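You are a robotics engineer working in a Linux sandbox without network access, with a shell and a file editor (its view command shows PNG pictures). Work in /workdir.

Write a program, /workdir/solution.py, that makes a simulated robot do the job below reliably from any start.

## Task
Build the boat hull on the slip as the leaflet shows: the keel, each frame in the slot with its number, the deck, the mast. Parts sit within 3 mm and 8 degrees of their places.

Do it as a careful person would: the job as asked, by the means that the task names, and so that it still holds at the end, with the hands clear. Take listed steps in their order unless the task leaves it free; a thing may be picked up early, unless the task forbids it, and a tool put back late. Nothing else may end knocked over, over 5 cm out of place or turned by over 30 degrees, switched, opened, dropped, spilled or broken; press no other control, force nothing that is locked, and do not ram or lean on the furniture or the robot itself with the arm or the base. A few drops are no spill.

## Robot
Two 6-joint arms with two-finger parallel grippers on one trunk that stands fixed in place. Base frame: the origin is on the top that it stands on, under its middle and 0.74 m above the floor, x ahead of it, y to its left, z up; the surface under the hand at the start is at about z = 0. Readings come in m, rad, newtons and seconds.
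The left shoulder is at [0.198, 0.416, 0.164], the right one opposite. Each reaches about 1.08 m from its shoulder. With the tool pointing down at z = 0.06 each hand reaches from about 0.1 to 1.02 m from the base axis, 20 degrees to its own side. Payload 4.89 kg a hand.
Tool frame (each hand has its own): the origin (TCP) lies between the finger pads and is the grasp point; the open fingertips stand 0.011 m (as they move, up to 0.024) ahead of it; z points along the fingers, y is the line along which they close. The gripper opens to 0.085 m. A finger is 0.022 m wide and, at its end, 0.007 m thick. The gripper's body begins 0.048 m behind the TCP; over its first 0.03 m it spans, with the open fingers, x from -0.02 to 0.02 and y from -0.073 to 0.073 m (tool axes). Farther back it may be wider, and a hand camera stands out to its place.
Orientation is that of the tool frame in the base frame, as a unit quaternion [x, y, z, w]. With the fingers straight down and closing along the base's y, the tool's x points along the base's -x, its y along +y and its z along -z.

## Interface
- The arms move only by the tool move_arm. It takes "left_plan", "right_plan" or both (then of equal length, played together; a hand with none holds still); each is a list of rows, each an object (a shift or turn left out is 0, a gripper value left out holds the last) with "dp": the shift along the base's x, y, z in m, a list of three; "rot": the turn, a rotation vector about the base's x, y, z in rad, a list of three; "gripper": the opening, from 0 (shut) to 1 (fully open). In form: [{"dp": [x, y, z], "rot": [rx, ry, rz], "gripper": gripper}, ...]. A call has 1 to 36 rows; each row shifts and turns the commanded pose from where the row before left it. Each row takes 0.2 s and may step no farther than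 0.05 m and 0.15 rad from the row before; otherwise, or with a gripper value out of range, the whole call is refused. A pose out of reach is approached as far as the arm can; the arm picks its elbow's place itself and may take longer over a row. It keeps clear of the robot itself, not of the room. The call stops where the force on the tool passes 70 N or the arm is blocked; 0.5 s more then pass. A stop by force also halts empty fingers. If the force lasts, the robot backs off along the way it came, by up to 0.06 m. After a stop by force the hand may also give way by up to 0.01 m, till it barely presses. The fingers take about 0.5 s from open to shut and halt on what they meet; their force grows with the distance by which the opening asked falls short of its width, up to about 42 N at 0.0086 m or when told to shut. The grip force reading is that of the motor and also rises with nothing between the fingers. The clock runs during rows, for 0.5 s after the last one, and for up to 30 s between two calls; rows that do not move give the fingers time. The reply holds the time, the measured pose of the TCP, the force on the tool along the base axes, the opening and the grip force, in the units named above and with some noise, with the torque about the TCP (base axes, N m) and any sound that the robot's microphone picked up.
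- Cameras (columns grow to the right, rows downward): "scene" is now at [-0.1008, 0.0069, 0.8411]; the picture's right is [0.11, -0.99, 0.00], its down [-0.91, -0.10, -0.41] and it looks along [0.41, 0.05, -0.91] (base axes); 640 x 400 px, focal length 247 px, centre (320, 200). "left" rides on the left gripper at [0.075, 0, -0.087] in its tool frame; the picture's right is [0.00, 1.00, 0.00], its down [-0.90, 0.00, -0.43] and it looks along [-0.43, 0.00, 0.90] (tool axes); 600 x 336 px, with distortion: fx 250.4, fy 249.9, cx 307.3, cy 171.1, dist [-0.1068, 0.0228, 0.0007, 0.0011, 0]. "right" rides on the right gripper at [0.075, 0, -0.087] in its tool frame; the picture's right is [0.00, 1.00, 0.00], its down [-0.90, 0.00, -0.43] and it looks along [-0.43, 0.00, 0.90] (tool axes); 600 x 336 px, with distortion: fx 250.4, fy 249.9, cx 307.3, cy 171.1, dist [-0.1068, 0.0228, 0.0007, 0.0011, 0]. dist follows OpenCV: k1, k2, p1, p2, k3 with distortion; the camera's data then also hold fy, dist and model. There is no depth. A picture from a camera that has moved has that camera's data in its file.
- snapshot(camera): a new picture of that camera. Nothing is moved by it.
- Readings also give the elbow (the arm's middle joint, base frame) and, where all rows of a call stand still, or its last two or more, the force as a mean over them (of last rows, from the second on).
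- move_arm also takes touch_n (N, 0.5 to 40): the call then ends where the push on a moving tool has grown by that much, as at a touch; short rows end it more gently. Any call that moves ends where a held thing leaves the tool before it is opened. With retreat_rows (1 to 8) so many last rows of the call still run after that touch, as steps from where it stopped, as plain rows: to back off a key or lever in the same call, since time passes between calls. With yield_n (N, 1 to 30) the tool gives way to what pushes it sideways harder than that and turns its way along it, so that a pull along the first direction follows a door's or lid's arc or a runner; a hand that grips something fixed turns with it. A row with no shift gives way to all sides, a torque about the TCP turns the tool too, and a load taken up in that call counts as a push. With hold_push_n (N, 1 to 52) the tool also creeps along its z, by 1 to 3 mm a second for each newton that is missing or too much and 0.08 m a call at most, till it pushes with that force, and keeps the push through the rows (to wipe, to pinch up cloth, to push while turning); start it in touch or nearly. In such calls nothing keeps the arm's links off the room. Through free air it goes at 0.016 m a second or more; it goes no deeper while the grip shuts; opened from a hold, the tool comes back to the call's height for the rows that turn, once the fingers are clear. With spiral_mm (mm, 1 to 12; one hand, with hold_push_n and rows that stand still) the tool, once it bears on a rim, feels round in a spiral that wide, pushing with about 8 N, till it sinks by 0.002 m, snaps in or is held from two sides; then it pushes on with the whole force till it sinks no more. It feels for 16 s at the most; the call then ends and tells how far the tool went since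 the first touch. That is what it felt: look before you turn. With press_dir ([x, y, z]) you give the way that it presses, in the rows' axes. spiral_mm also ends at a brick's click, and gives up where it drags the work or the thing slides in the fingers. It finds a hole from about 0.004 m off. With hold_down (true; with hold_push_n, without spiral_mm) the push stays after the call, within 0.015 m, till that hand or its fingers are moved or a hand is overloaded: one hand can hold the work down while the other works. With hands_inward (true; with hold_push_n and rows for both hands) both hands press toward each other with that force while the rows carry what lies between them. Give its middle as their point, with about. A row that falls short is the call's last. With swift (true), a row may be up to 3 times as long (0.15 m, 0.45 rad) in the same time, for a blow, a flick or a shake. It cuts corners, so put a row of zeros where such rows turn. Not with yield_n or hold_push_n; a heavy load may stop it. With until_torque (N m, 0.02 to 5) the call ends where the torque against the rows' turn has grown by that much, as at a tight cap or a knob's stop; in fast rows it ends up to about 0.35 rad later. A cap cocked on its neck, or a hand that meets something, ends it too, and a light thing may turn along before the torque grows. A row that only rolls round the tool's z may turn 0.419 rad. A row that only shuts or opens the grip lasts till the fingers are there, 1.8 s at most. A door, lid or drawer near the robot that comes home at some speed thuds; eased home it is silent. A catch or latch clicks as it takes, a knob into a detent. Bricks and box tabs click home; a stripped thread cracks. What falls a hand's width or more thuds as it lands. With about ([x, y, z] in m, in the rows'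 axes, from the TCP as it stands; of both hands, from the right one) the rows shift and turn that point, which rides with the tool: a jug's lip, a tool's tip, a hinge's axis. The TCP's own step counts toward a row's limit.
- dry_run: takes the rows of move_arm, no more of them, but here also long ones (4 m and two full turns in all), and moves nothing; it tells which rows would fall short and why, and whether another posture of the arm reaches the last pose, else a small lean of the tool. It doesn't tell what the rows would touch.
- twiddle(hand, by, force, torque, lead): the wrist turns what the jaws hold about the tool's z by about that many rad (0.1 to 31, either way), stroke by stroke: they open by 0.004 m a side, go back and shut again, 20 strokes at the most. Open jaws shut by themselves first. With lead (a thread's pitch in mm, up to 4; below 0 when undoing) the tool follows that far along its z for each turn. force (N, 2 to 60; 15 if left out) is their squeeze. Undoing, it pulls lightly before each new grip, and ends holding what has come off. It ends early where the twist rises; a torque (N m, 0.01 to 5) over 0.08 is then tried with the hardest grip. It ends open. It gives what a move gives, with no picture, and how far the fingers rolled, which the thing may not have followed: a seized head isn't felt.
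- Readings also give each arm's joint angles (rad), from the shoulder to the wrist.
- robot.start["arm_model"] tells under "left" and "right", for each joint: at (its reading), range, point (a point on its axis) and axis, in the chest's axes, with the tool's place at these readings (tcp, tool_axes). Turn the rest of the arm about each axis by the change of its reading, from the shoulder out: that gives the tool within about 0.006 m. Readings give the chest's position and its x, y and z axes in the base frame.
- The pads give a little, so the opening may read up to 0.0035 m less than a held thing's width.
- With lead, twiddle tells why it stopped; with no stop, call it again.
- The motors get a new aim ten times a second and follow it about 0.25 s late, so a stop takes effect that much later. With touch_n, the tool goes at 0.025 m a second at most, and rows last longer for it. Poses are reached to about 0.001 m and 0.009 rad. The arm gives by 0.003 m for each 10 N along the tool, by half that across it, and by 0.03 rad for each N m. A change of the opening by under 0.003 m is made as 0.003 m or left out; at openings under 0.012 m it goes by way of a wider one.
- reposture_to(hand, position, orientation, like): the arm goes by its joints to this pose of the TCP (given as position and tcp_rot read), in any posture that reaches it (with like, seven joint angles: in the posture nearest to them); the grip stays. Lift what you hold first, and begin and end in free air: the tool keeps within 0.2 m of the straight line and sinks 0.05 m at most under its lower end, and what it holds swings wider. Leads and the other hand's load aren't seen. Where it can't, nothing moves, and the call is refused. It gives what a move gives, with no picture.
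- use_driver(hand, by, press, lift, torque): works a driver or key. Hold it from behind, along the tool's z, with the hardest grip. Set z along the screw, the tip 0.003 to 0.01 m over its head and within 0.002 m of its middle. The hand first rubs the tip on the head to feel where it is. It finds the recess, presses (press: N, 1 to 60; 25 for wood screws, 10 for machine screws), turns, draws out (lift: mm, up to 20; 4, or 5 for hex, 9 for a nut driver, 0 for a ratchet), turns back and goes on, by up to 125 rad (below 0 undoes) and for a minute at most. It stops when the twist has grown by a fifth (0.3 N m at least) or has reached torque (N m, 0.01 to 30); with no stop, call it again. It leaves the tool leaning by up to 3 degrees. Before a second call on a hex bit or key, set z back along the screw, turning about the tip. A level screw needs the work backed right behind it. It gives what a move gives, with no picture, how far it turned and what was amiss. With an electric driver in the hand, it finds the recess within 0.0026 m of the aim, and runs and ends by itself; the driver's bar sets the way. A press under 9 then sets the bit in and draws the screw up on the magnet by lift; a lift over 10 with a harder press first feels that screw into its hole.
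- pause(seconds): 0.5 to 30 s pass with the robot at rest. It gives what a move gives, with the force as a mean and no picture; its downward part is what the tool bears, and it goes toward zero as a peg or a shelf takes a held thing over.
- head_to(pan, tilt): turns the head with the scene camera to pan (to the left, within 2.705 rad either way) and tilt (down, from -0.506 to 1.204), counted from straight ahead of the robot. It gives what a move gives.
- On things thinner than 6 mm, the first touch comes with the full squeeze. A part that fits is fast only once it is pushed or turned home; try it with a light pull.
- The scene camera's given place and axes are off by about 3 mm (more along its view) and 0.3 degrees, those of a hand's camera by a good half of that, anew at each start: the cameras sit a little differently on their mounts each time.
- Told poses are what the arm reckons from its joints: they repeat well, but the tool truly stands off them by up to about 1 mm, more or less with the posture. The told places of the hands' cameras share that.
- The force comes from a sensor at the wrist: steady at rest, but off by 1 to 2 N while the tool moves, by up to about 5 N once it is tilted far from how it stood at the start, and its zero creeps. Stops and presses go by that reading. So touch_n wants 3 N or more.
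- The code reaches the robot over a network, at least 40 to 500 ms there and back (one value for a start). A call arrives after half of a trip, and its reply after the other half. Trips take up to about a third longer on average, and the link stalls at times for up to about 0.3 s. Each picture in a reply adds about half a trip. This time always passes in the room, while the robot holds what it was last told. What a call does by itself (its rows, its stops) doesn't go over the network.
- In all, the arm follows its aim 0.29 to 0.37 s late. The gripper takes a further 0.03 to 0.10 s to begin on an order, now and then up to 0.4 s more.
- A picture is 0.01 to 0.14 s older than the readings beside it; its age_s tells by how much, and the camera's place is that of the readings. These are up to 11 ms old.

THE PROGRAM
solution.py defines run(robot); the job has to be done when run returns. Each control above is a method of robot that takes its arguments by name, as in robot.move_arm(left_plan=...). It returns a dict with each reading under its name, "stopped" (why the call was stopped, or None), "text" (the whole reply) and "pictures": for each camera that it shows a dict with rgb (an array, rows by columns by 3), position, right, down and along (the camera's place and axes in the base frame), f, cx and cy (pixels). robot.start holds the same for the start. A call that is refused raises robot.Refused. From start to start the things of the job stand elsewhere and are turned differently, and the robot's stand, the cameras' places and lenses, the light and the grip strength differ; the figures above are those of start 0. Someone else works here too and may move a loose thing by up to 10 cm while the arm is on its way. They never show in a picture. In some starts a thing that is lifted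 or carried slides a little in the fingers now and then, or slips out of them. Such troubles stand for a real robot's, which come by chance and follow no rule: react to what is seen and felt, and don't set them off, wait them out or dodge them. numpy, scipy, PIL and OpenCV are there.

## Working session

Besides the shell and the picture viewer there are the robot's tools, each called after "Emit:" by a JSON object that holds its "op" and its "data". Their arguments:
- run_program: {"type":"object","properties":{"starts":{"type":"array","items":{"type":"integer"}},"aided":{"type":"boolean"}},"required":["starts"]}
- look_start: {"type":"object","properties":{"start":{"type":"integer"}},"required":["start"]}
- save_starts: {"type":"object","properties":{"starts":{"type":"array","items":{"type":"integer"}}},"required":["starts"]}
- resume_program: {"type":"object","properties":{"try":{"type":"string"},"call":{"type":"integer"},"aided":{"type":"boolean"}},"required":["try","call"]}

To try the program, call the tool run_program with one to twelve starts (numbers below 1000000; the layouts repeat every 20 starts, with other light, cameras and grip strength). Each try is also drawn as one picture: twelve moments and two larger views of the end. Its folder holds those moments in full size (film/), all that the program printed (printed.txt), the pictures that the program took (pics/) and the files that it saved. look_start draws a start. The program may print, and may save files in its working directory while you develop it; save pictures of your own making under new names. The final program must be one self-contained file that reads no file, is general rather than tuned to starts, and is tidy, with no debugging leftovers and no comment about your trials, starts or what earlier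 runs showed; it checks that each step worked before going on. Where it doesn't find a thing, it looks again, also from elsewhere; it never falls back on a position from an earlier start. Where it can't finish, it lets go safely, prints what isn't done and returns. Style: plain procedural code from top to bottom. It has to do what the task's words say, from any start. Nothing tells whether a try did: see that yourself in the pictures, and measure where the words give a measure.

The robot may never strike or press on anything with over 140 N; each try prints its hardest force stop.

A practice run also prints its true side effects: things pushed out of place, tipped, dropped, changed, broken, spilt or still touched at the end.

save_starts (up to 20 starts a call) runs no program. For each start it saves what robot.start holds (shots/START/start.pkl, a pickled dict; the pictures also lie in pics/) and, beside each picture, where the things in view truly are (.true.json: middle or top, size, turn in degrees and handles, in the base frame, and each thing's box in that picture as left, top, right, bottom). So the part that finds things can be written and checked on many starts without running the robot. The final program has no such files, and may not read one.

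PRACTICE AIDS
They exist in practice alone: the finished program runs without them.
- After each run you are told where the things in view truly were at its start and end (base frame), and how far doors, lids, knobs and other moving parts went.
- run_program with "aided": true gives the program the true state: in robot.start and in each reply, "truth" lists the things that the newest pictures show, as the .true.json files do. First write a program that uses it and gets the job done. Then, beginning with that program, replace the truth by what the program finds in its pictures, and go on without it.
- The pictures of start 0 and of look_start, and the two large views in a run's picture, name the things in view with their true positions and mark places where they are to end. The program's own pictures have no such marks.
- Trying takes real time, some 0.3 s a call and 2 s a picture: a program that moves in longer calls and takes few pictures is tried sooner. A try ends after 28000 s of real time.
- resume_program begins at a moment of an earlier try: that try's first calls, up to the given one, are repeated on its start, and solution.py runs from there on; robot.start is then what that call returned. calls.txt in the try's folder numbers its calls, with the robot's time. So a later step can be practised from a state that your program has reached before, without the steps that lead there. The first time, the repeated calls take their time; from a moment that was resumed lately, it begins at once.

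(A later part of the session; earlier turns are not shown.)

```bash
cd /workdir; cat src/d_grips.py
```

```text
# ---------------------------------------------------------------- ways to hold each part

X, Y, Z = np.eye(3)


def grips_at(contact, closing, approach, width, depth, cost, leans=(0,), spare=18):
    """Grips on two faces width apart (mm) round the contact point, with the fingertips going depth past it.

    The tool comes along approach, leaning about the closing axis, with its camera on either side.
    """
    grips = []
    for lean, side in itertools.product(leans, (1, -1)):
        along = Rotation.from_rotvec(lean * closing).apply(approach)
        axes = np.array([np.cross(side * closing, along), side * closing, along]).T
        place = np.array(contact) * MM + along * (depth * MM - tip_reach(width * MM))
        grips.append({"tool": rigid(axes, place), "width": width * MM, "gap": min((width + spare) * MM, FULL_GAP),
                      "cost": cost + 0.8 * abs(lean)})
    return grips


def edge_grips(contact, closing, width, cost):
    """Grips across a plate from either of its faces, for a plate that lies."""
    return [grip for side in (1, -1) for depth, extra in ((9, 0), (6, 0.15), (4, 0.3), (2.3, 0.5), (1.2, 0.9))
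            for grip in grips_at(contact, closing, side * Y, width, depth, cost + extra, spare=14)
            + grips_at(contact, closing, side * Y, width, depth - 2, cost + extra + 0.3, (-0.3, 0.3), spare=14)]


def keel_grips():
    grips = []
    for x, cost in ((-31, 0), (57, 0.6), (-75, 0.6)):
        grips += grips_at((x, 0, 56), Y, -Z, 6, 30, cost) + grips_at((x, 0, 44), Y, -Z, 6, 12, cost + 0.2, (-0.5, 0.5))
        grips += grips_at((x, 0, 56), Y, -Z, 6, 18, cost + 0.4)
    for x, cost in ((-75, 0.8), (57, 0.9), (-31, 0.8)):
        grips += edge_grips((x, 0, 28), Z, 56, cost)
    return grips


def frame_grips(width):
    half = width / 2
    grips = grips_at((0, 0, 60), Y, -Z, 6, 18, 0) + grips_at((0, 0, 52), Y, -Z, 6, 7, 0.2, (-0.4, 0.4))
    for side in (1, -1):
        for x, cost in ((17, 0.5), (24, 0.6)):
            grips += grips_at((side * x, 0, 60), Y, -Z, 6, 29, cost) if x + 8 < half else []
        grips += grips_at((side * (half - 8), 0, 50), Y, -Z, 6, 10, 0.7, side * np.array([0, 0.4, 0.8, 1.2]))
        grips += grips_at((side * (half - 4), 0, 52), Y, -Z, 6, 6, 0.9, side * np.array([0.4, 0.8, 1.2]))
        grips += grips_at((side * half, 0, 35), Y, -side * X, 6, 14, 1.2, (0, 0.6, -0.6))
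        for share, z in ((0.3, 7), (0.7, 18)):
            grips += grips_at((side * share * half, 0, z), Y, Z, 6, 7, 1.6, -side * np.array([-0.4, 0, 0.5, 1]), spare=12)
    grips += grips_at((0, 0, 0), Y, Z, 6, 22, 1.4)
    if width <= 80:
        grips += grips_at((0, 0, 50), X, -Z, width, 10, 0.9 + width / 100, (0, -0.35, 0.35, -0.7, 0.7), spare=12)
        grips += edge_grips((0, 0, 47), X, width, 0.4 + width / 100)
    for x in (0, -0.13 * width, 0.13 * width):
        grips += edge_grips((x, 0, 30), Z, 60, 1 + abs(x) / 100)
    return grips


def deck_grips():
    grips = []
    for x, cost in ((-25, 0), (-55, 0.4)):
        grips += grips_at((x, 0, 25), Y, -Z, 40, 18, cost, spare=24) + grips_at((x, 0, 25), Y, -Z, 40, 11, cost + 0.5)
        grips += grips_at((x, 0, 23), Y, -Z, 40, 11, cost + 0.3, (-0.8, -0.4, 0.4, 0.8), spare=24)
    for x, side in itertools.product((-105, 62), (1, -1)):
        grips += grips_at((x, 0, 2), Y, side * Z, 77.5, 8, 1.5 + abs(x + 15) / 100, (0, -0.5, 0.5, -0.9, 0.9))
    for side in (1, -1):
        grips += grips_at((25, side * 45, 2), Z, -side * Y, 4, 20, 1.2, (0, -0.6, 0.6))
    return grips


def mast_grips():
    grips = []
    for turn in likenesses("mast")[:6]:
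        closing = turn[:3, 1]
        grips += grips_at((0, 0, 150), closing, -Z, 8.4, 15, 0, spare=22)
        for z, cost in ((150, 0.2), (115, 0.3), (80, 0.8)):
            grips += grips_at((0, 0, z), closing, -Z, 9, 8, cost, (-0.8, -0.4, 0.4, 0.8), spare=22)
            for depth, extra in ((3, 0.2), (1, 0.6)):
                grips += grips_at((0, 0, z), closing, -Z, 9, depth - 5, cost + extra + 0.3, (-0.9, 0.9), spare=22)
                grips += grips_at((0, 0, z), closing, -Z, 9, depth, cost + extra, (-np.pi / 2, np.pi / 2), spare=22)
    return grips


def usable(name, grips):
    """The grips in which nothing but the pads meets the part, the best first."""
    return sorted((grip for grip in grips if distance_to_boxes(apply(inv(grip["tool"]), SHAPE[name]["cloud"]),
                                                               hand_boxes(grip["gap"]) * MM) > MM),
                  key=lambda grip: grip["cost"])


GRIPS = {"keel": keel_grips(), "deck": deck_grips(), "mast": mast_grips()}
GRIPS.update({name: frame_grips(width) for name, width in zip(FRAMES, FRAME_WIDTH)})
GRIPS = {name: usable(name, grips) for name, grips in GRIPS.items()}

# How far above its seat each part may first meet something, where it may catch, and from where it drops in by itself.
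ENTRY = {"keel": 0.038, "deck": 0.009, "mast": 0.055, **dict.fromkeys(FRAMES, 0.04)}
CATCH = {"keel": 0.012, "deck": 0.006, "mast": 0.024, **dict.fromkeys(FRAMES, 0.018)}
ENGAGED = {name: 0.5 * height for name, height in CATCH.items()}
HOVER = 0.025
BACK_OFF = 0.05
RELEASE = 0.009


def seat_of(name, world):
    base, place = SEAT[name]
    return world[base] @ place


def middle_of(name, world):
    return world[name] @ pose(*SHAPE[name]["middle"])


def backed(tool, distance=BACK_OFF):
    return tool @ pose(z=-distance)


def cost_to_reach(hand, tool, gaps, others):
    """The strain of closing in on this pose along the fingers; infinite where something is in the way."""
    cost = max(strain(hand, tool), strain(hand, backed(tool)))
    clear = cost < np.inf and all(clearance(hand, tool, gap, others) > 0.4 * MM for gap in gaps) and all(
        clearance(hand, backed(tool, distance), gaps[-1], others) > MM for distance in (0.02, BACK_OFF))
    return cost if clear else np.inf


def ways_to_seat(hand, name, hold, width, others):
    """The turns of the part in its seat with which this hold can put it there, as (cost, turn), the best first."""
    options = []
    for turn in likenesses(name):
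        tool = seat_of(name, WHERE) @ turn @ inv(hold)
        above = shifted(tool, (ENTRY[name] + HOVER) * UP)
        if tool[2, 2] < -0.3 and strain(hand, above) < np.inf:
            cost = cost_to_reach(hand, tool, (width + RELEASE,), others) + 0.06 * abs(posture(hand, tool)[5])
            if cost < np.inf and clearance(hand, above, width, others) > 5 * MM:
                options.append((cost, turn))
    return sorted(options, key=lambda option: option[0])


def second_grips(hand, name, hold, gap, others):
    """The grips by which this hand could take the part from the other's hold, and seat it, as (cost, grip)."""
    giver = apply(inv(hold), hand_cloud(gap))
    options = []
    for index, grip in enumerate(GRIPS[name]):
        cosine = grip["tool"][:3, 2] @ hold[2, :3]
        if grip["tool"][2, 2] < -0.3 and -0.6 < cosine < 0.5 and all(
                distance_to_boxes(apply(inv(backed(grip["tool"], distance)), giver), padded_boxes(grip["gap"])) > 2 * MM
                for distance in (0, 0.025)):
            if (hand, index) not in others:
                others[hand, index] = ways_to_seat(hand, name, inv(grip["tool"]), grip["width"], others)
            options += [(grip["cost"] + cost, grip) for cost, _ in others[hand, index][:1]]
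    return sorted(options, key=lambda option: option[0])


def ways_to_take(name):
    """Hands and grips that can take the part where it is and get it to its seat, the best first."""
    others = obstacles("left", (name,), other_hand=False)
    takes = []
    for hand, grip in itertools.product(HANDS, GRIPS[name]):
        tool = WHERE[name] @ grip["tool"]
        if tool[2, 2] < -0.3:
            cost = grip["cost"] + cost_to_reach(hand, tool, (grip["width"], grip["gap"]), others)
            cost += 0.5 * (1 + tool[2, 2]) - 0.5 * SIDE[hand] * tool[1, 3] + 0.06 * abs(posture(hand, tool)[5])
            takes += [(cost, hand, grip)] if cost < np.inf else []
    takes.sort(key=lambda take: take[0])
    options = []
    for cost, hand, grip in takes[:60]:
        seats = ways_to_seat(hand, name, inv(grip["tool"]), grip["width"], others)
        options += [(cost + seat[0], hand, grip) for seat in seats[:1]]
    for cost, hand, grip in takes[:0 if len(options) > 3 else 24]:
        seconds = second_grips(OTHER[hand], name, inv(grip["tool"]), grip["width"] + 0.014, others)
        options += [(cost + 1.5 + second[0], hand, grip) for second in seconds[:1]]
    log("takes", len(takes), "options", len(options))
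    return [option[1:] for option in sorted(options, key=lambda option: option[0])]


def ways_out(name, others):
    """Level shifts that would take a lying part into the open, as (cost, shift); rubbing on other things costs most."""
    cloud = apply(WHERE[name], SHAPE[name]["cloud"][::2])
    from_above, options = cKDTree(others["cloud"][:, :2]), []
    for angle, length in itertools.product(np.arange(16) * np.pi / 8, (0.04, 0.07, 0.1, 0.14)):
        shift = length * np.array([np.cos(angle), np.sin(angle), 0])
        passed = cloud + np.arange(0.005, length, 0.005)[:, None, None] * unit(shift) + 1.5 * MM * UP
        rubbing = (others["tree"].query(passed, distance_upper_bound=3 * MM)[0] < 1).sum() / len(cloud)
        end = (cloud + shift) * (1, 1, 0)
        room = min(from_above.query(end[:, :2])[0].min(), room_at(end + 0.04 * UP).min(), end[:, 0].min() - 0.1, 0.035)
        rolling = abs(unit(shift) @ WHERE[name][:3, 1]) if name == "mast" else 0
        options.append((3 * rubbing + 2 * rolling + 5 * length - 50 * room, shift))
    return sorted(options, key=lambda option: option[0])


def fingertip_spots(name, shift):
    """Where the shut fingertips can begin to shift a lying part, as (cost, spot, press): behind it, or on top of it."""
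    cloud, middle = apply(WHERE[name], SHAPE[name]["cloud"]), middle_of(name, WHERE)[:3, 3]
    along, aside = (cloud - middle) @ unit(shift), (cloud - middle) @ np.cross(UP, unit(shift))
    spots = []
    for offset in (0, 0.012, -0.012, 0.024, -0.024):
        lane = np.abs(aside - offset) < 0.008
        if lane.any():
            rear = cloud[lane & (along < along[lane].min() + 4 * MM)]
            spot = np.r_[rear[:, :2].mean(0), rear[:, 2].max() - 3.5 * MM]
            spots += [(25 * abs(offset) + 10 * back, spot - back * unit(shift), 0) for back in (0.013, 0.018, 0.026)]
    tops = []
    for point in sorted(cloud, key=lambda point: np.linalg.norm(point - middle)):
        if cloud[np.linalg.norm((cloud - point)[:, :2], axis=1) < 0.009, 2].max() < point[2] + 3.5 * MM:
            tops += [point] if all(np.linalg.norm(point - top) > 0.011 for top in tops) else []
    return spots + [(1.5 + 25 * np.linalg.norm(top - middle), top, 6 * MM) for top in tops[:8]]


def ways_to_shift(name):
    """Hands, poses that set their shut fingertips behind or on a part, and the shifts that then get it into the open."""
    others, everything = (obstacles("left", without, other_hand=False) for without in ((name,), ()))
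    options = []
    for cost, shift in ways_out(name, others)[:10]:
        for (extra, spot, press), lean, roll in itertools.product(
                fingertip_spots(name, shift), ((0, 0), (0.4, 0), (0, 0.4), (0, -0.4)), np.arange(4) * np.pi / 2):
            tool = pose(0, 0, 0, np.arctan2(shift[1], shift[0]), *lean) @ pose(yaw=roll) @ DOWN
            tips = apply(tool, box_corners(hand_boxes(0)[:2]) * MM)
            tool[:3, 3] = spot - tips[tips[:, 2] < tips[:, 2].min() + MM].mean(0)
            options.append((cost + extra + 0.2 * any(lean) + RANDOM.uniform(0, 0.3), tool, shift, press))
    for (_, tool, shift, press), hand in itertools.product(sorted(options, key=lambda option: option[0]), HANDS):
        if cost_to_reach(hand, tool, (0,), others if press else everything) < 0.7 and all(
                clearance(hand, shifted(tool, share * shift), 0, others) > MM for share in (0.15, 0.3, 0.5, 0.75, 1)):
            yield hand, shifted(tool, -press * UP), shift
```

```bash
cd /workdir; sed -n 1,330p src/e_job.py
```

```text
# ---------------------------------------------------------------- looking

BASES = ("slip", "rack", "board")
RIDES = {}  # the base that a part stands on
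GOOD = 0.55  # a model that fits worse than this is not where the thing is
SURE = 0.7  # a part that was searched for has to fit this well from near by
ON_BENCH = spread_of((4, 4, 0.2), (0.08, 0.08, 1.5))
IN_PLACE = spread_of((1.5, 1.5, 0.3), (0.15, 0.15, 0.5))
HELD_FAST = spread_of((1.2, 0.5, 0.6), (0.8, 1, 0.7))
HELD_SLID = spread_of((2, 0.6, 2), (1, 2.5, 0.8))
HELD_ANYHOW = spread_of((4, 0.7, 6), (1.2, 3.5, 1))
ANYHOW = spread_of(4, 3)


def look(robot, hand):
    picture = robot.snapshot(camera=hand)["pictures"][hand]
    return develop(picture, hand, {name: (arm["tool"], arm["gap"]) for name, arm in ARM.items()})


def look_at(robot, hand, focus, earlier=(), axis=None, elevation=0.95, distance=0.25, other_tool=None):
    """Takes the empty hand where it sees the focus, from another side than in the earlier views, and looks.

    It looks about along the axis, if one is given, and leaves room for the other hand to go on to other_tool.
    Returns a list with the view, or an empty one.
    """
    others, later, options = obstacles(hand), obstacles(hand, other_tool=other_tool), []
    for azimuth, steeper, farther in itertools.product(np.arange(18) * 20 * DEG, (0, 0.25, 0.5), (0, 0.05, 0.11)):
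        rise = elevation + steeper
        ray = np.array([np.cos(azimuth) * np.cos(rise), np.sin(azimuth) * np.cos(rise), np.sin(rise)])
        tool = pose(yaw=azimuth + np.pi, pitch=rise - 1.27) @ DOWN
        tool[:3, 3] = focus + (distance + farther) * ray - tool[:3, :3] @ CAMERA[:3, 3]
        cost = strain(hand, tool) + 2 * steeper + 8 * farther + 0.02 * effort(ARM[hand]["tool"], tool)
        cost += sum(12 * max(ray @ unit(view["told"][:3, 3] - focus) - 0.7, 0) for view in earlier)
        if axis is not None:
            cost += 3 * abs(abs(unit(ray[:2]) @ unit(axis[:2])) - 0.93)
        if cost < np.inf:
            sight = focus + np.outer(np.linspace(0.04, distance, 16), ray)
            options.append((cost + 0.3 * (others["tree"].query(sight)[0] < 0.012).sum(), tool))
    clear = (tool for _, tool in sorted(options, key=lambda option: option[0])
             if all(clearance(hand, tool, FULL_GAP, each) > 0.018 for each in (others, later)))
    for tool in itertools.islice(clear, 6):
        if travel(robot, hand, tool, FULL_GAP):
            return [look(robot, hand)]
    return []


def look_over_bench(robot, again=0):
    """Pictures of the whole bench by both hands; when it is done again, turned otherwise or looking farther back."""
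    views = []
    for hand in HANDS + HANDS[:1]:
        park(robot, hand)
    for hand in HANDS:
        for y, z, pitch in ((0.12, 0.33, 0.44), (0.22, 0.35, -0.25), (0.29, 0.33, 0.3)):
            tool = pose(0.4, SIDE[hand] * y, z, 0.35 * ((again + 1) % 3 - 1), pitch + 0.3 * (again % 2))
            travel(robot, hand, tool @ DOWN, FULL_GAP)
            views.append(look(robot, hand))
    return views


def measure_room(views):
    """Finds how far the free bench goes to both sides, and to the leaflet and the wall at its back."""
    xs, ys = np.arange(0.2, 0.9, 0.01), np.arange(-0.9, 0.9, 0.01)
    grid = np.stack(np.meshgrid(xs, ys, [0.0], indexing="ij"), -1)[:, :, 0]
    free, other = np.zeros(grid.shape[:2], bool), np.zeros(grid.shape[:2], bool)
    for view in views:
        at = pixels(view, apply(inv(eye(view)), grid))
        bench = read(cv2.blur(evidence(view, WHERE)[..., 1], (3, 3)), at) * (read(draw(view, WHERE)["face"], at, FINE) == 0)
        free |= bench > 0.7
        other |= bench < -0.7
    blocked = cv2.morphologyEx((other & ~free).astype(np.uint8), cv2.MORPH_OPEN, np.ones((3, 3), np.uint8)) > 0
    walled = blocked[xs < 0.45].mean(0) > 0.6
    ROOM["sides"] = (ys[walled & (ys < -0.4)].max(initial=-0.9) + 0.015, ys[walled & (ys > 0.4)].min(initial=0.9) - 0.015)
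    inside = (ys > ROOM["sides"][0]) & (ys < ROOM["sides"][1])
    far = np.where(blocked & (xs > 0.4)[:, None], xs[:, None], xs[-1]).min(0)[inside] - 0.01
    far = np.minimum(far, np.percentile(far, 75))
    ROOM["y"], ROOM["far"] = ys[inside], np.minimum(far, np.minimum(np.roll(far, 1), np.roll(far, -1)))
    log("room", np.round(ROOM["sides"], 2), np.round(ROOM["far"][::6], 2).tolist())


def with_riders(base):
    return [base] + [name for name in PARTS if RIDES.get(name) == base]


def level(base):
    """Takes it that the base, with what stands on it, lies flat on the bench."""
    x, y, _ = WHERE[base][:3, 3]
    change = pose(x, y, 0, np.arctan2(WHERE[base][1, 0], WHERE[base][0, 0])) @ inv(WHERE[base])
    WHERE.update({name: change @ WHERE[name] for name in with_riders(base)})


def pooled(quality, names):
    """How well these things fit together, and by how much their edges speak for them in all."""
    fits, counts = np.array([quality[name] for name in names]).T
    return fits @ counts / max(counts.sum(), 1), np.maximum(fits - 0.35, 0) ** 2 @ counts


def rests(name, world):
    """Whether a part can lie like this: on the free bench or on another thing, and not sunk into the bench."""
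    cloud = apply(world[name], SHAPE[name]["cloud"])
    under = np.vstack([apply(place, SHAPE[other]["cloud"]) for other, place in world.items() if other != name]
                      + [cloud * (1, 1, 0)])
    return (cloud[:, 2].min() > -6 * MM and cKDTree(under).query(cloud)[0].min() < 8 * MM
            and room_at(cloud.mean(0, keepdims=True) + 0.01 * UP)[0] > 0)


def best_fitting(views, names, places, candidates, spread, maps=None):
    """Of the candidate poses of the first of names, the one that fits best, as (quality, poses of these things).

    With maps of evidence, it also has to rest on something and to account for wood that nothing else does.
    """
    best = (0, 0, {})
    for candidate in candidates:
        world = {**known_world(), **{name: candidate @ place for name, place in zip(names, places)}}
        world, quality = fit(views, world, [(names, middle_of(names[0], world), spread)], sweeps=(7,))
        quality, merit = pooled(quality, names)
        if maps:
            merit *= rests(names[0], world) * np.clip(novelty(views, maps, world, names[0]) / 0.1 - 1, 0, 1)
        log("   candidate", names[0], np.round(middle_of(names[0], world)[:3, 3], 3), "%.2f %.1f" % (quality, merit), off(names[0], world), maps and "nov %.2f" % novelty(views, maps, world, names[0]))
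        if merit > best[1]:
            best = (quality, merit, {name: world[name] for name in names})
    return best[0], best[2]


def find_base(views, base):
    """Finds the slip, the rack or the board, with the parts that stand on it: where it was, or anywhere else."""
    names = with_riders(base)
    if base in WHERE:
        level(base)
        candidates, places = [WHERE[base]], [inv(WHERE[base]) @ WHERE[name] for name in names]
    else:
        candidates, places = [], [np.eye(4)] + [HOLDER[name][1] for name in names[1:]]
    rest = {name: place for name, place in known_world().items() if name not in names}
    maps = [evidence(view, rest) for view in views]
    candidates += search(names, places, views, maps, ((0.05, -0.65), (0.62, 0.65)), standing=0)
    quality, poses = best_fitting(views, names, places, candidates, ON_BENCH)
    if quality > GOOD:
        WHERE.update(poses)
    return quality > GOOD


def empty_places(name, near):
    """The empty holders and seats near a point into which the part may have dropped."""
    kin = FRAMES if name in FRAMES else (name,)
    places = [WHERE[base] @ place for table in (HOLDER, SEAT) for each, (base, place) in table.items()
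              if each in kin and base in WHERE]
    return [place for place in places if np.linalg.norm((place[:3, 3] - near)[:2]) < 0.07
            and all(np.linalg.norm((place - WHERE[each])[:3, 3]) > 0.015 for each in kin if each in WHERE)]


def which_frame(views, name, place):
    """Which frame it is that lies about at this place, and its pose: the one named, unless another fits clearly better."""
    options = []
    for frame in FRAMES:
        if frame == name or RIDES.get(frame) != "slip":
            start = {**WHERE, frame: place}
            world, quality = fit(views, start, [([frame], middle_of(frame, start), spread_of(6, 2))], sweeps=(12, 6))
            options.append((pooled(quality, [frame])[1] * (1.3 if frame == name else 1), frame, world[frame]))
    log("   which", name, [(frame[-1], round(merit)) for merit, frame, _ in options])
    _, frame, better = max(options, key=lambda option: option[0])
    return frame, place if frame == name else better


def find_part(views, name, near, reaches, needed=GOOD):
    """Finds a part that may lie anyhow, searching within each of the reaches round a point."""
    RIDES.pop(name, None)
    candidates = ([WHERE.pop(name)] if name in WHERE else []) + empty_places(name, near)
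    low, high = (0.03, ROOM["sides"][0]), (min(ROOM["far"].max(), 0.7), ROOM["sides"][1])
    maps = [evidence(view, WHERE) for view in views]
    for reach in reaches:
        candidates += search([name], [np.eye(4)], views, maps, np.clip([near[:2] - reach, near[:2] + reach], low, high))
    quality, poses = best_fitting(views, [name], [np.eye(4)], candidates, ANYHOW, maps)
    for _ in range(2 if poses else 0):
        upended = middle_of(name, poses) @ pose(roll=np.pi) @ pose(*-SHAPE[name]["middle"])
        again = best_fitting(views, [name], [np.eye(4)], [poses[name], upended], ANYHOW, maps)
        quality, poses = again if again[0] > quality else (quality, poses)
    if quality > needed:
        found, place = which_frame(views, name, poses[name]) if name in FRAMES else (name, poses[name])
        RIDES.pop(found, None)
        WHERE[found] = place
    return name in WHERE


def sort_frames(views):
    """Tells the frames in the rack apart by their widths: exchanges pairs while that makes them fit better."""
    def merit(world):
        return pooled(fit(views, world, [(FRAMES, world["rack"], spread_of(0.5, 0.2))], sweeps=())[1], FRAMES)[1]

    best = merit(WHERE)
    for _ in range(8):
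        trials = [{**WHERE, one: WHERE[other], other: WHERE[one]} for one, other in itertools.combinations(FRAMES, 2)]
        merits = [merit(world) for world in trials]
        log("frames", round(best), np.round(merits))
        if max(merits) <= best:
            break
        best = max(merits)
        WHERE.update(trials[np.argmax(merits)])


def take_stock(robot):
    """Finds everything on the bench, and how the cameras truly sit on the hands."""
    RIDES.update({name: base for name, (base, _) in HOLDER.items()})
    views = []
    for again in range(3):
        views += look_over_bench(robot, again)
        if all([find_base(views, base) for base in BASES]):
            break
    else:
        return False
    find_part(views, "deck", WHERE["board"][:3, 3], (1,))
    measure_room(views)
    rack_views = []
    for hand in HANDS:
        own = min(BASES[1:], key=lambda base: -SIDE[hand] * WHERE[base][1, 3])
        for base in ("slip", own):
            close = []
            for _ in range(2):
                close += look_at(robot, hand, middle_of(base, WHERE)[:3, 3], close, elevation=0.9, distance=0.27,
                                 axis=WHERE[base][:3, 1] if base == "rack" else None)
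            views += close
            rack_views += close if base == "rack" else []
        park(robot, hand)
    for base in BASES:
        level(base)
    world, _ = fit(views, WHERE, [([base], WHERE[base], ON_BENCH) for base in BASES], (5,), calibrate=True)
    WHERE.update({name: world[base] @ inv(WHERE[base]) @ WHERE[name] for base in BASES for name in with_riders(base)})
    log("mount", {hand: np.round(untwist(MOUNT[hand]) * 1000, 1).tolist() for hand in HANDS})
    sort_frames(rack_views or views)
    if not find_part(views, "deck", WHERE["board"][:3, 3], () if "deck" in WHERE else (1,)):
        LOST["deck"] = WHERE["board"][:3, 3]
    log("stock", [(name, off(name, WHERE)) for name in WHERE])
    return True


def look_again(robot, again):
    """Searches for the lost parts, and checks that all else is where it was."""
    views = look_over_bench(robot, again)
    for base in BASES:
        find_base(views, base)
    for name, near in list(LOST.items()):
        found = find_part(views, name, near, (0.12, 1))
        if not (found and look_closely(robot, name, middle_of(name, WHERE)[:3, 3])) and again % 2:
            look_closely(robot, name, near * (1, 1, 0) + 0.03 * UP)
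    for name in PARTS:
        if not LOST and (RIDES.get(name) != "slip" or RIDES.get("deck") != "slip"):
            _, quality = fit(views, WHERE, [([name], middle_of(name, WHERE), IN_PLACE)], sweeps=())
            log("   check", name, np.round(quality[name], 2).tolist())
            if quality[name][0] < 0.4 and quality[name][1] > 150:
                forget(name)


def forget(name):
    LOST[name] = middle_of(name, WHERE)[:3, 3]
    RIDES.pop(name, None)
    del WHERE[name]
    for rider in with_riders("slip")[1:] if name == "keel" else ():
        forget(rider)


def settle(name):
    """Raises a part that seems a little sunk into the bench or a base's plate; a mast is rolled to have a level y."""
    cloud = apply(WHERE[name], SHAPE[name]["cloud"])
    floor = np.zeros(len(cloud))
    for base in BASES:
        corner = np.abs(SHAPE[base]["faces"][1][0])
        floor[(np.abs(apply(inv(WHERE[base]), cloud)[:, :2]) < corner[:2] - 3 * MM).all(1)] = corner[2]
    WHERE[name] = shifted(WHERE[name], np.clip((floor - cloud[:, 2]).max(), 0, 2.5 * MM) * UP)
    if name == "mast":
        WHERE[name] = WHERE[name] @ pose(yaw=np.arctan2(WHERE[name][2, 1], WHERE[name][2, 0]))


def look_closely(robot, name, focus):
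    """Settles how a part lies that is about at the focus, from near by and from several sides. Returns whether it did."""
    hand, views = "left" if focus[1] > 0 else "right", []
    park(robot, OTHER[hand])
    for _ in range(3):
        views += look_at(robot, hand, focus, views, elevation=0.85, distance=0.2 if name in FRAMES else 0.26)
    if views and find_part(views, name, focus, (0.08 if name in FRAMES else 0.18,), SURE):
        del LOST[name]
        settle(name)
    return name not in LOST


def hull_bodies(doubt=1):
    """The slip with what is built in, and the play of the keel on the slip and of the deck on the keel, to be fitted."""
    level("slip")
    names = with_riders("slip")
    bodies = [(names, WHERE["slip"], doubt * IN_PLACE)]
    if "keel" in names:
        bodies.append((names[1:], WHERE["keel"], spread_of((0.4, 0.05, 0.05), (0.3, 0.02, 0.03))))
    if "deck" in names:
        bodies.append((["deck"], WHERE["deck"], spread_of(0.3, 0.15)))
    return bodies


def weigh_guesses(views, name, guesses, pivot, with_hull=True):
    """Fits a part, and the hull with it, from several guesses: (pose, spread, sweeps, trust).

    Returns the world that fits best, counting the trust in its guess, and its qualities; None where none fits.
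    """
    best = (0, None, None)
    for place, spread, sweeps, trust in guesses:
        hull = hull_bodies(max(sweeps[0] / 10, 1)) if with_hull else []
        world, quality = fit(views, {**WHERE, name: place}, [([name], pivot, spread)] + hull, sweeps)
        (part_fit, merit), hull_fit = pooled(quality, [name]), pooled(quality, hull[0][0])[0] if hull else 1
        log("      try", trust, np.round(quality[name], 2).tolist(), "hull %.2f merit %.1f" % (hull_fit, trust * merit * hull_fit), off(name, world, with_hull))
        if min(part_fit, hull_fit) > GOOD and trust * merit * hull_fit > best[0]:
            best = (trust * merit * hull_fit, world, quality)
    return best[1:]


def fit_held(views, hand, with_hull):
    """Finds how the hand holds its part, and where the hull is. Returns whether they fit.

    The part is taken to be as before, unless it fits clearly better slid down in the fingers, or shifted anyhow.
    """
    arm = ARM[hand]
    name, place = arm["part"], arm["tool"] @ arm["hold"]
    slid = arm["tool"] @ shifted(arm["hold"], -7 * MM * arm["tool"][2, :3] * (1, 0, 1))
    if name == "mast":  # its knob, right before the holding hand's camera, would mislead
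        views = [dict(view, nearest=0.105) for view in views]
    likely = [(place, HELD_FAST, (7,), 1), (slid, HELD_SLID, (8,), 0.88), (place, HELD_ANYHOW, (14, 6), 0.75)]
    world = (weigh_guesses(views, name, likely, arm["tool"], with_hull)[0]
             or weigh_guesses(views, name, [(place, 3 * HELD_ANYHOW, (30, 14, 6), 1)], arm["tool"], with_hull)[0])
    log("   held", name, world and (off(name, world, with_hull), "slid", np.round(untwist(inv(arm["tool"]) @ world[name] @ inv(arm["hold"]))[:3] / MM, 1).tolist()))
    if world:
        arm["hold"] = inv(arm["tool"]) @ world.pop(name)
        WHERE.update(world)
    return bool(world)
```

```bash
cd /workdir; sed -n 331,700p src/e_job.py
```

```text
def measure_held(robot, hand, with_hull=True):
    return fit_held([look(robot, each) for each in HANDS], hand, with_hull)


def measure_lying(view, name):
    """Measures where exactly a part is, with its base if it stands on one. Returns whether it is about there."""
    bodies = [([name], middle_of(name, WHERE), spread_of((1.5, 1.5, 0.7), 0.8))]
    if name in RIDES:
        level(RIDES[name])
        play = spread_of(0.4, 2.5) if name == "mast" else spread_of((1.5, 0.4, 0.2), (1, 0.3, 0.3))
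        bodies = [(with_riders(RIDES[name]), WHERE[RIDES[name]], IN_PLACE), ([name], WHERE[name], play)]
    world, quality = fit([view], WHERE, bodies, sweeps=(8,))
    log("   before grip", np.round(quality[name], 2).tolist(), np.round(pooled(quality, bodies[0][0]), 2).tolist(), off(name, world))
    own, together = quality[name][0] if quality[name][1] > 50 else GOOD, pooled(quality, bodies[0][0])[0]
    there = min(own, together) > 0.5 and own + together > 2 * GOOD
    if there:
        WHERE.update(world)
    return there


def seat_error(name, world):
    """The shift and the turn by which the part's middle is off its seat, in the axes of the seat."""
    middle = pose(*SHAPE[name]["middle"])
    errors = [untwist(inv(seat_of(name, world) @ middle) @ world[name] @ turn @ middle) for turn in likenesses(name)]
    error = min(errors, key=lambda each: np.linalg.norm(each[3:]))
    return error * (1, 1, 1, 1, 1, name != "mast")


def seated(name, world):
    """Whether the part is in its seat: its middle in place, hardly turned, and none of its corners standing proud."""
    error = seat_error(name, world)
    proud = error[2] + np.cross(error[3:], SHAPE[name]["edges"][:, 0] - SHAPE[name]["middle"])[:, 2].max()
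    log("   seat error", name, np.round(error[:3] / MM, 1), np.round(error[3:] / DEG, 1), "proud %.1f" % (proud / MM))
    return np.abs(error[:3]).max() < 2.7 * MM and np.linalg.norm(error[3:]) < 4 * DEG and proud < 3.2 * MM


# ---------------------------------------------------------------- handling a part

FAILED = {}  # how often taking each part has failed
PASSED = {}  # how often each part has gone from hand to hand since it was taken up


def close_in(robot, hand, tool, grip):
    """Goes on from the backed-off pose to the grip and shuts the fingers. Returns whether they hold the part."""
    arm, start = ARM[hand], ARM[hand]["tool"]
    follow(robot, hand, [start, backed(tool)], speed=0.5)
    slide(robot, hand, tool[:3, 3] - arm["tool"][:3, 3], touch_n=10)
    short = np.linalg.norm(tool[:3, 3] - arm["tool"][:3, 3])
    if short < 3 * MM:
        set_gap(robot, hand, 0)
        log("   shut on", arm["gap"], "for", grip["width"])
        if arm["gap"] > 2 * MM and -4 * MM < arm["gap"] - grip["width"] < 4 * MM:
            return True
        set_gap(robot, hand, grip["gap"])
    log("   missed, short", round(short, 4))
    slide(robot, hand, start[:3, 3] - arm["tool"][:3, 3])
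    return False


def lift(robot, hand):
    """Raises the part straight up till it is clear of what was round it."""
    tool, others, load = ARM[hand]["tool"], obstacles(hand), load_of(hand)
    heights = np.arange(0.02, 0.13, 0.01)
    clear = (up for up in heights if clearance(hand, shifted(tool, up * UP), ARM[hand]["gap"], others, load) > 0.014)
    return slide(robot, hand, next(clear, heights[-1]) * UP, speed=0.4)


def pick_up(robot, name):
    """Takes the part from where it is, after a last look from right over it. Returns whether that went well."""
    options, failed = ways_to_take(name), FAILED.get(name, 0)
    if name not in RIDES and (not options or failed % 3 == 2):
        shift_out(robot, name)
        options = []
    for hand, grip in options[min(failed, len(options) // 2):][:10]:
        tool = WHERE[name] @ grip["tool"]
        log("take", name, hand, "cost", round(grip["cost"], 2), np.round(tool[:3, 3], 3), np.round(tool[:3, 2], 2))
        park(robot, OTHER[hand])
        if not (travel(robot, hand, backed(tool), grip["gap"]) and in_reach(robot, hand, [ARM[hand]["tool"], tool])):
            continue
        if not (measure_lying(look(robot, hand), name) and close_in(robot, hand, WHERE[name] @ grip["tool"], grip)):
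            break
        ARM[hand].update(part=name, hold=inv(grip["tool"]))
        PASSED[name] = 0
        RIDES.pop(name, None)
        del WHERE[name]
        return lift(robot, hand)
    FAILED[name] = failed + 1
    return False


def shift_out(robot, name):
    """Gets a part that no grip can take into the open: the shut fingertips push it, or press on it and draw it along."""
    for hand, tool, shift in itertools.islice(ways_to_shift(name), 8):
        log("drag", name, hand, np.round(tool[:3, 3], 3), np.round(tool[:3, 2], 2), np.round(shift, 3))
        park(robot, OTHER[hand])
        path = [tool, shifted(tool, shift)]
        if travel(robot, hand, backed(tool), 0) and in_reach(robot, hand, [ARM[hand]["tool"]] + path):
            if not slide(robot, hand, tool[:3, 3] - ARM[hand]["tool"][:3, 3], touch_n=4):
                slide(robot, hand, -2.5 * MM * UP)
            slide(robot, hand, shift, speed=0.2, touch_n=12)
            slide(robot, hand, -BACK_OFF * tool[:3, 2])
            WHERE[name] = shifted(WHERE[name], shift)
            return


def let_go(robot, hand):
    """Opens the fingers a little and draws the hand back along them."""
    arm = ARM[hand]
    WHERE[arm["part"]] = arm["tool"] @ arm["hold"]
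    arm["part"] = None
    set_gap(robot, hand, arm["gap"] + RELEASE)
    slide(robot, hand, -BACK_OFF * arm["tool"][:3, 2])


def meetings(giver, hold, grip):
    """Poses of the part at which both hands can hold it, with the two tools making a V, the easiest first."""
    taker = OTHER[giver]
    one, other = hold[2, :3], grip["tool"][:3, 2]
    down, across = unit(one + other), unit(other - one) * SIDE[giver]
    upright = rigid(np.array([np.cross(across, -down), across, -down]), (0, 0, 0)) @ pose(*-grip["tool"][:3, 3])
    options = []
    for x, y, z, yaw, pitch, roll in itertools.product((0.34, 0.42), (0, 0.15, -0.15), (0.2, 0.27), (0, 0.5, -0.5, 1, -1),
                                                       (0, 0.4, -0.4), (0, 0.3, -0.3)):
        place = pose(x, y, z, yaw, pitch, roll) @ upright
        cost = strain(giver, place @ inv(hold))
        if cost < np.inf:
            cost += max(strain(taker, place @ grip["tool"]), strain(taker, backed(place @ grip["tool"])))
            options += [(cost + 4 * z + 0.2 * (abs(yaw) + abs(pitch) + abs(roll)), place)] if cost < np.inf else []
    return [place for _, place in sorted(options, key=lambda option: option[0])]


def hand_over(robot, giver):
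    """Passes the part to the other hand, in a grip that can seat it. Returns whether it did."""
    taker, arm = OTHER[giver], ARM[giver]
    name, others = arm["part"], obstacles(giver, other_hand=False)
    park(robot, taker)
    for _, grip in second_grips(taker, name, arm["hold"], arm["gap"] + RELEASE, others)[:8]:
        clear = (place for place in meetings(giver, arm["hold"], grip)
                 if clearance(giver, place @ inv(arm["hold"]), arm["gap"], others, load_of(giver)) > 0.025
                 and clearance(taker, backed(place @ grip["tool"]), grip["gap"], others) > 0.02)
        for place in itertools.islice(clear, 2):
            log("hand over", name, "cost", round(grip["cost"], 2), np.round(place[:3, 3], 3))
            if travel(robot, giver, place @ inv(arm["hold"])) and arm["part"]:
                tool = arm["tool"] @ arm["hold"] @ grip["tool"]
                if (travel(robot, taker, backed(tool), grip["gap"], margin=0.008)
                        and in_reach(robot, taker, [ARM[taker]["tool"], tool]) and measure_held(robot, giver, False)
                        and close_in(robot, taker, arm["tool"] @ arm["hold"] @ grip["tool"], grip)):
                    let_go(robot, giver)
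                    del WHERE[name]
                    ARM[taker].update(part=name, hold=inv(grip["tool"]))
                    PASSED[name] += 1
                    park(robot, giver)
                    return True
            if not arm["part"]:
                return False
            park(robot, taker)
    return False


def put_down(robot, hand):
    """Lays the part on a free spot of the bench, or failing that on what is under it, and lets go."""
    arm, others, load = ARM[hand], obstacles(hand), load_of(hand)
    drop = apply(arm["tool"], np.vstack([load, box_corners(hand_boxes(arm["gap"])) * MM]))[:, 2].min()
    spots = [shifted(arm["tool"], (x, y, 0.04 - drop)) for x in np.arange(-0.2, 0.21, 0.04) for y in np.arange(-0.4, 0.41, 0.04)]
    free = (spot for spot in sorted(spots, key=lambda spot: effort(arm["tool"], spot))
            if strain(hand, spot) < 0.5 and clearance(hand, shifted(spot, -0.02 * UP), arm["gap"], others, load) > 0.018)
    any(travel(robot, hand, spot) or not arm["part"] for spot in itertools.islice(free, 3))
    name = arm["part"]
    if name:
        slide(robot, hand, -arm["tool"][2, 3] * UP, touch_n=5)
    if arm["part"]:
        let_go(robot, hand)
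        forget(name)


def line_up(robot, hand, turn, height):
    """Brings the part straight over its seat, measuring after each move. Returns whether it is there."""
    arm = ARM[hand]
    name = arm["part"]
    for step in range(6):
        wanted = shifted(seat_of(name, WHERE) @ turn, height * UP)
        error = untwist(inv(wanted) @ arm["tool"] @ arm["hold"])
        if name == "mast":
            wanted, error[5] = wanted @ pose(yaw=error[5]), 0
        log("   line up", np.round(error[:3] / MM, 1), np.round(error[3:] / DEG, 2))
        level = np.linalg.norm(error[3:]) < (1 if name == "mast" or name in FRAMES else 0.5) * DEG
        if level and np.linalg.norm(error[:2]) < 0.5 * MM + 0.1 * MM * step and abs(error[2]) < 2 * MM:
            return True
        goal = wanted @ inv(arm["hold"])
        if level:
            goal = shifted(arm["tool"], wanted[:3, 3] - (arm["tool"] @ arm["hold"])[:3, 3])
        if not (follow(robot, hand, [arm["tool"], goal], speed=0.4) and measure_held(robot, hand)):
            return False
    return np.linalg.norm(error[:2]) < 1.5 * MM


def carry_over_seat(robot, hand):
    """Carries the part to above its seat. Returns the turn with which it is to sit there, or None."""
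    arm = ARM[hand]
    name = arm["part"]
    park(robot, OTHER[hand])
    for _, turn in ways_to_seat(hand, name, arm["hold"], arm["gap"], obstacles(hand, other_hand=False))[:4]:
        tool = seat_of(name, WHERE) @ turn @ inv(arm["hold"])
        if travel(robot, hand, shifted(tool, (ENTRY[name] + HOVER) * UP)) and in_reach(robot, hand, [arm["tool"], tool]):
            return turn
        if not arm["part"]:
            break
    return None


def height_over_seat(hand):
    arm = ARM[hand]
    return (arm["tool"] @ arm["hold"])[2, 3] - seat_of(arm["part"], WHERE)[2, 3]


def lower_in(robot, hand):
    """Lowers the part till it bears; where it catches, it feels round for the way in. Returns whether it went in."""
    arm = ARM[hand]
    name = arm["part"]
    firm = name in FRAMES and np.linalg.norm(apply(inv(arm["hold"]), (0, 0, 0.015))[:2]) < 8 * MM
    slide(robot, hand, -(height_over_seat(hand) + 2.5 * MM) * UP, touch_n=15 if firm else 8)
    log("   lowered to", arm["part"] and round(height_over_seat(hand) / MM, 1), "firm", firm)
    if arm["part"] and height_over_seat(hand) > ENGAGED[name]:
        play(robot, hand, [{}] * 3, hold_push_n=13 if firm else 9, spiral_mm=2, press_dir=[0, 0, -1])
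        log("   spiral to", arm["part"] and round(height_over_seat(hand) / MM, 1))
        if arm["part"]:
            measure_held(robot, hand)
    return bool(arm["part"]) and height_over_seat(hand) < ENGAGED[name]


def draw_back(robot, hand):
    """Raises a part that did not go in. Where the hull seems to come along, both are set down again and let go."""
    arm = ARM[hand]
    name, rise = arm["part"], max(ENTRY[arm["part"]] + 6 * MM - height_over_seat(hand), 3 * MM)
    if slide(robot, hand, rise * UP, speed=0.3) and not measure_held(robot, hand):
        slide(robot, hand, -rise * UP, touch_n=6)
        if arm["part"]:
            let_go(robot, hand)
            forget(name)


def put_in(robot, hand):
    """Puts the part into its seat and lets go, while the other hand watches; if need be, it watches from other sides."""
    arm, views = ARM[hand], []
    name = arm["part"]
    for _ in range(3):
        turn = carry_over_seat(robot, hand) if arm["part"] else None
        if turn is None:
            return
        seat = seat_of(name, WHERE)
        watching = look_at(robot, OTHER[hand], apply(seat, (0, 0, ENTRY[name] + 0.02)), views, arm["tool"][:3, 1], 0.6,
                           0.25 if name in FRAMES else 0.28, seat @ turn @ inv(arm["hold"]))
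        views += watching
        if watching and not measure_held(robot, hand):
            find_base([look(robot, each) for each in HANDS], "slip")
        elif watching:
            for _ in range(2):
                if not (arm["part"] and line_up(robot, hand, turn, ENTRY[name] + 5 * MM)):
                    break
                if lower_in(robot, hand):
                    let_go(robot, hand)
                    check_seated(robot, name, turn)
                elif arm["part"]:
                    draw_back(robot, hand)


def check_seated(robot, name, turn):
    """Looks with both hands, from where they are, at the part that was just let go, and at those built in before."""
    seat, spread = seat_of(name, WHERE) @ turn, spread_of(0.7, 0.8)
    guesses = [(seat, spread, (6,), 1), (shifted(seat, CATCH[name] * UP), spread, (6,), 0.8),
               (WHERE[name], 3 * spread, (12, 6), 0.75)]
    world, quality = weigh_guesses([look(robot, hand) for hand in HANDS], name, guesses, seat)
    log("   let go", quality and {key: np.round(value, 2).tolist() for key, value in quality.items()})
    if not world:
        forget(name)
        return
    WHERE.update(world)
    if seated(name, WHERE):
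        RIDES[name] = "slip"
    for frame in FRAMES if name in FRAMES else ():
        if frame in quality and quality[frame][0] < 0.4 and quality[frame][1] > 100:
            forget(frame)


# ---------------------------------------------------------------- the job

def work_on(robot, name, step):
    """Does the next thing that brings this part nearer to its seat, wherever it is or has fallen to."""
    hand = next((hand for hand in HANDS if ARM[hand]["part"]), None)
    log("==", name, "attempt", step, "hand", hand, "lost", list(LOST))
    if hand and ARM[hand]["part"] != name:
        put_down(robot, hand)
    elif hand:
        put_in(robot, hand)
        if ARM[hand]["part"] and (PASSED[name] > 1 or not hand_over(robot, hand)) and ARM[hand]["part"]:
            put_down(robot, hand)
    elif name in LOST:
        look_again(robot, step)
    elif seated(name, WHERE):
        RIDES[name] = "slip"
    elif not pick_up(robot, name) and name in WHERE:
        LOST[name] = middle_of(name, WHERE)[:3, 3]


def missing_parts():
    return [name for name in PARTS if RIDES.get(name) != "slip"]


def next_part(steps):
    """The first part that is missing; but a frame that gives much trouble waits till the others are out of its way."""
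    missing, held = missing_parts(), [arm["part"] for arm in ARM.values()]
    choice = [name for name in missing if name in FRAMES] if missing[0] in FRAMES else missing[:1]
    return min(choice, key=lambda name: (name not in held, steps[name] // 8))


def run(robot):
    note(robot.start)
    if not take_stock(robot):
        print("Not done: the slip, the rack and the board were not all found. Nothing was touched.")
        return
    steps = dict.fromkeys(PARTS, 0)
    while missing_parts() and steps[name := next_part(steps)] < 32:
        work_on(robot, name, steps[name])
        steps[name] += 1
    for hand in HANDS:
        if ARM[hand]["part"]:
            put_down(robot, hand)
    for hand in HANDS:
        park(robot, hand)
    print("Not done: %s." % ", ".join(missing_parts()) if missing_parts() else "The hull is built.")
```

```bash
cd /workdir; cat dev/xr.py | cut -c1-200 | head -60; cat dev/wrap.py | head -80; cat dev/x5.py
```

```text
def _run(robot):
    d=pickle.load(open("/workdir/runs/021_start36/v094.pkl","rb"))
    for a,b in((ARM,'ARM'),(WHERE,'WHERE'),(ROOM,'ROOM'),(MOUNT,'MOUNT'),(RIDES,'RIDES'),(LOST,'LOST')): a.clear();a.update(d[b])
    _S["truth"]=d["truth"];PASSED.update(dict.fromkeys(PARTS,0));note(robot.pause(seconds=0.5))
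    for name in ['frame 4']:
        for step in range(2,18):
            if RIDES.get(name)=="slip": break
            work_on(robot,name,step)
    print("missing",missing_parts())


# ======== development wrapper (not part of the final program)
import pickle, time, traceback
_LOG = open("log.txt", "w"); _S = {"t": 0, "n": 0, "truth": {}, "calls": 0}
_TN={'building slip':('slip',25,0),'boat keel':('keel',42.5,0),'bow frame':('frame 1',30,0),'fore frame':('frame 2',30,0),'midship frame':('frame 3',30,0),'aft frame':('frame 4',30,0),'stern frame':('frame 5',30,0),'boat deck':('deck',12.5,0),'boat mast':('mast',91,0),'frame rack board':('rack',16,0),'keel and deck board':('board',17,90)}
def log(*a): print("%6.1f #%d p%d" % (_S["t"], _S["calls"], _S["n"]), *a, file=_LOG, flush=True)
def off(name, world, rel=False):
    T = _S["truth"]
    if name not in T or name not in world: return ""
    d = (middle_of(name, world)[:3, 3] - T[name]["centre"]) * 1000
    s = "off(%.1f %.1f %.1f tilt %.0f/%s)" % (*d, np.degrees(np.arccos(np.clip(world[name][2, 2], -1, 1))), T[name]["tilt"])
    if rel and SEAT[name][0] in T:
        b = SEAT[name][0]; s += " rel(%.1f %.1f %.1f)" % tuple(d - (middle_of(b, world)[:3, 3] - T[b]["centre"]) * 1000)
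    return s
class _Proxy:
    def __init__(self, robot): self.r = robot; self.start = robot.start; self.Refused = robot.Refused; self.seen(robot.start)
    def seen(self, r):
        _S["t"] = r.get("t", _S["t"])
        held = [a["part"] for a in ARM.values()]
        for t in r.get("truth") or []:
            if t["name"] in _TN:
                k = _TN[t["name"]][0]; o = _S["truth"].get(k)
                if o and k not in held and (np.linalg.norm(np.subtract(o["centre"], t["centre"])) > 0.0025 or abs(o["yaw"] - t["yaw"]) % 358 > 1):
                    log("MOVED", k, o["centre"], o["yaw"], "->", t["centre"], t["yaw"], t["tilt"])
                _S["truth"][k] = t
    def __getattr__(self, name):
        def call(**kw):
            if name == "move_arm": kw = _inject(self.r, kw)
            r = getattr(self.r, name)(**kw); _S["calls"] += 1; self.seen(r)
            if r.get("stopped"): log("STOP", r["stopped"][:110], [r.get(h + "_wrist_force") for h in HANDS if h + "_plan" in kw])
            if r.get("heard"): log("HEARD", r["heard"])
            if "leant" in r["text"] or name == "move_arm" and "short" in r["text"]: log("TEXT", [l for l in r["text"].split("\n") if "leant" in l or "short" in l])
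            if name == "snapshot":
                _S["n"] += 1
                pickle.dump({"pic": r["pictures"][kw["camera"]], "camera": kw["camera"], "ARM": ARM, "WHERE": WHERE, "MOUNT": MOUNT, "RIDES": RIDES, "ROOM": ROOM, "LOST": LOST, "truth": _S["truth"]}, open("v%03d.pkl" % _S["n"], "wb"))
            return r
        return call
def _inject(robot, kw):
    """Fault injection: opens the fingers part way through a carry."""
    for hand in HANDS:
        rows, part = kw.get(hand + "_plan"), ARM[hand]["part"]
        if rows and part and _DROPS.get(part) and len(rows) >= _DROPS[part][0][1] and "touch_n" not in kw:
            share = _DROPS[part].pop(0)[0]; cut = max(1, int(share * len(rows)))
            log("INJECT drop", part, share)
            robot.move_arm(**{hand + "_plan": rows[:cut - 1] + [dict(rows[cut - 1], gripper=min(1, ARM[hand]["gap"] / 0.085 + 0.25))]})
            return {hand + "_plan": [{"gripper": 0}]}
    return kw
_run = run
def run(robot):
    t0 = time.process_time()
    _setup(robot)
    try: _run(_Proxy(robot))
    except Exception: log(traceback.format_exc()); print("CRASH", traceback.format_exc()[-300:])
    log("END cpu %.0f" % (time.process_time() - t0))
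_DROPS = {}
def _setup(robot): pass

def _setup(robot):
    rng=np.random.default_rng(int(abs(robot.start["pictures"]["scene"]["rgb"].astype(int).sum()))%100000)
    for part in PARTS:
        _DROPS[part]=[(rng.uniform(0.6,1.0),4)] if rng.uniform()<0.45 else [(rng.uniform(0.1,1.0),9)]
        if part in FRAMES and rng.uniform()<0.3: _DROPS[part]=[]
```

Emit:
{"op": "resume_program", "data": {"try": "021_start36", "call": 348, "aided": true}}

```text
start 36: the program ran to its end; ended at 1208 s after 235 calls; force stops 0; side effects: none; picture: runs/023_start36/film.png
truly, at the start (base frame, m): building slip middle [0.297, 0.068, 0.025], turned -121.0 degrees; boat keel middle [0.366, -0.164, 0.051], turned 0.0 degrees; bow frame middle [0.403, 0.332, 0.038], turned -89.0 degrees; fore frame middle [0.265, 0.329, 0.038], turned -89.0 degrees; midship frame middle [0.449, 0.333, 0.038], turned -89.0 degrees; aft frame middle [0.357, 0.331, 0.038], turned -89.0 degrees; stern frame middle [0.311, 0.33, 0.038], turned -89.0 degrees; boat deck middle [0.364, -0.257, 0.021], turned 180.0 degrees; boat mast middle [0.239, -0.31, 0.099], turned -90.0 degrees; leaflet middle [0.63, 0.06, 0.133], turned -90.0 degrees; oak bowl blank middle [0.665, 0.635, 0.017], turned -126.0 degrees; pear bowl blank middle [0.68, 0.515, 0.021], turned -171.0 degrees; keel and deck board middle [0.365, -0.23, 0.017], turned -90.0 degrees; frame rack board middle [0.357, 0.331, 0.016], turned -89.0 degrees; leaflet middle [0.569, 0.985, 0.303], turned -90.0 degrees
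truly, at the end (base frame, m): building slip middle [0.295, 0.066, 0.025], turned -121.0 degrees; boat keel middle [0.293, 0.062, 0.055], turned -121.0 degrees; bow frame middle [0.253, -0.006, 0.058], turned 149.0 degrees; fore frame middle [0.275, 0.032, 0.058], turned 149.0 degrees; midship frame middle [0.297, 0.07, 0.058], turned 149.0 degrees; aft frame middle [0.32, 0.108, 0.058], turned -30.0 degrees; stern frame middle [0.31, 0.33, 0.038], turned -89.0 degrees; boat deck middle [0.364, -0.257, 0.021], turned 180.0 degrees; boat mast middle [0.239, -0.31, 0.099], turned -90.0 degrees; frame rack board middle [0.356, 0.331, 0.016], turned -89.0 degrees; leaflet middle [0.63, 0.06, 0.133], turned -90.0 degrees; keel and deck board middle [0.365, -0.23, 0.017], turned -90.0 degrees
missing ['frame 5', 'deck', 'mast']
```

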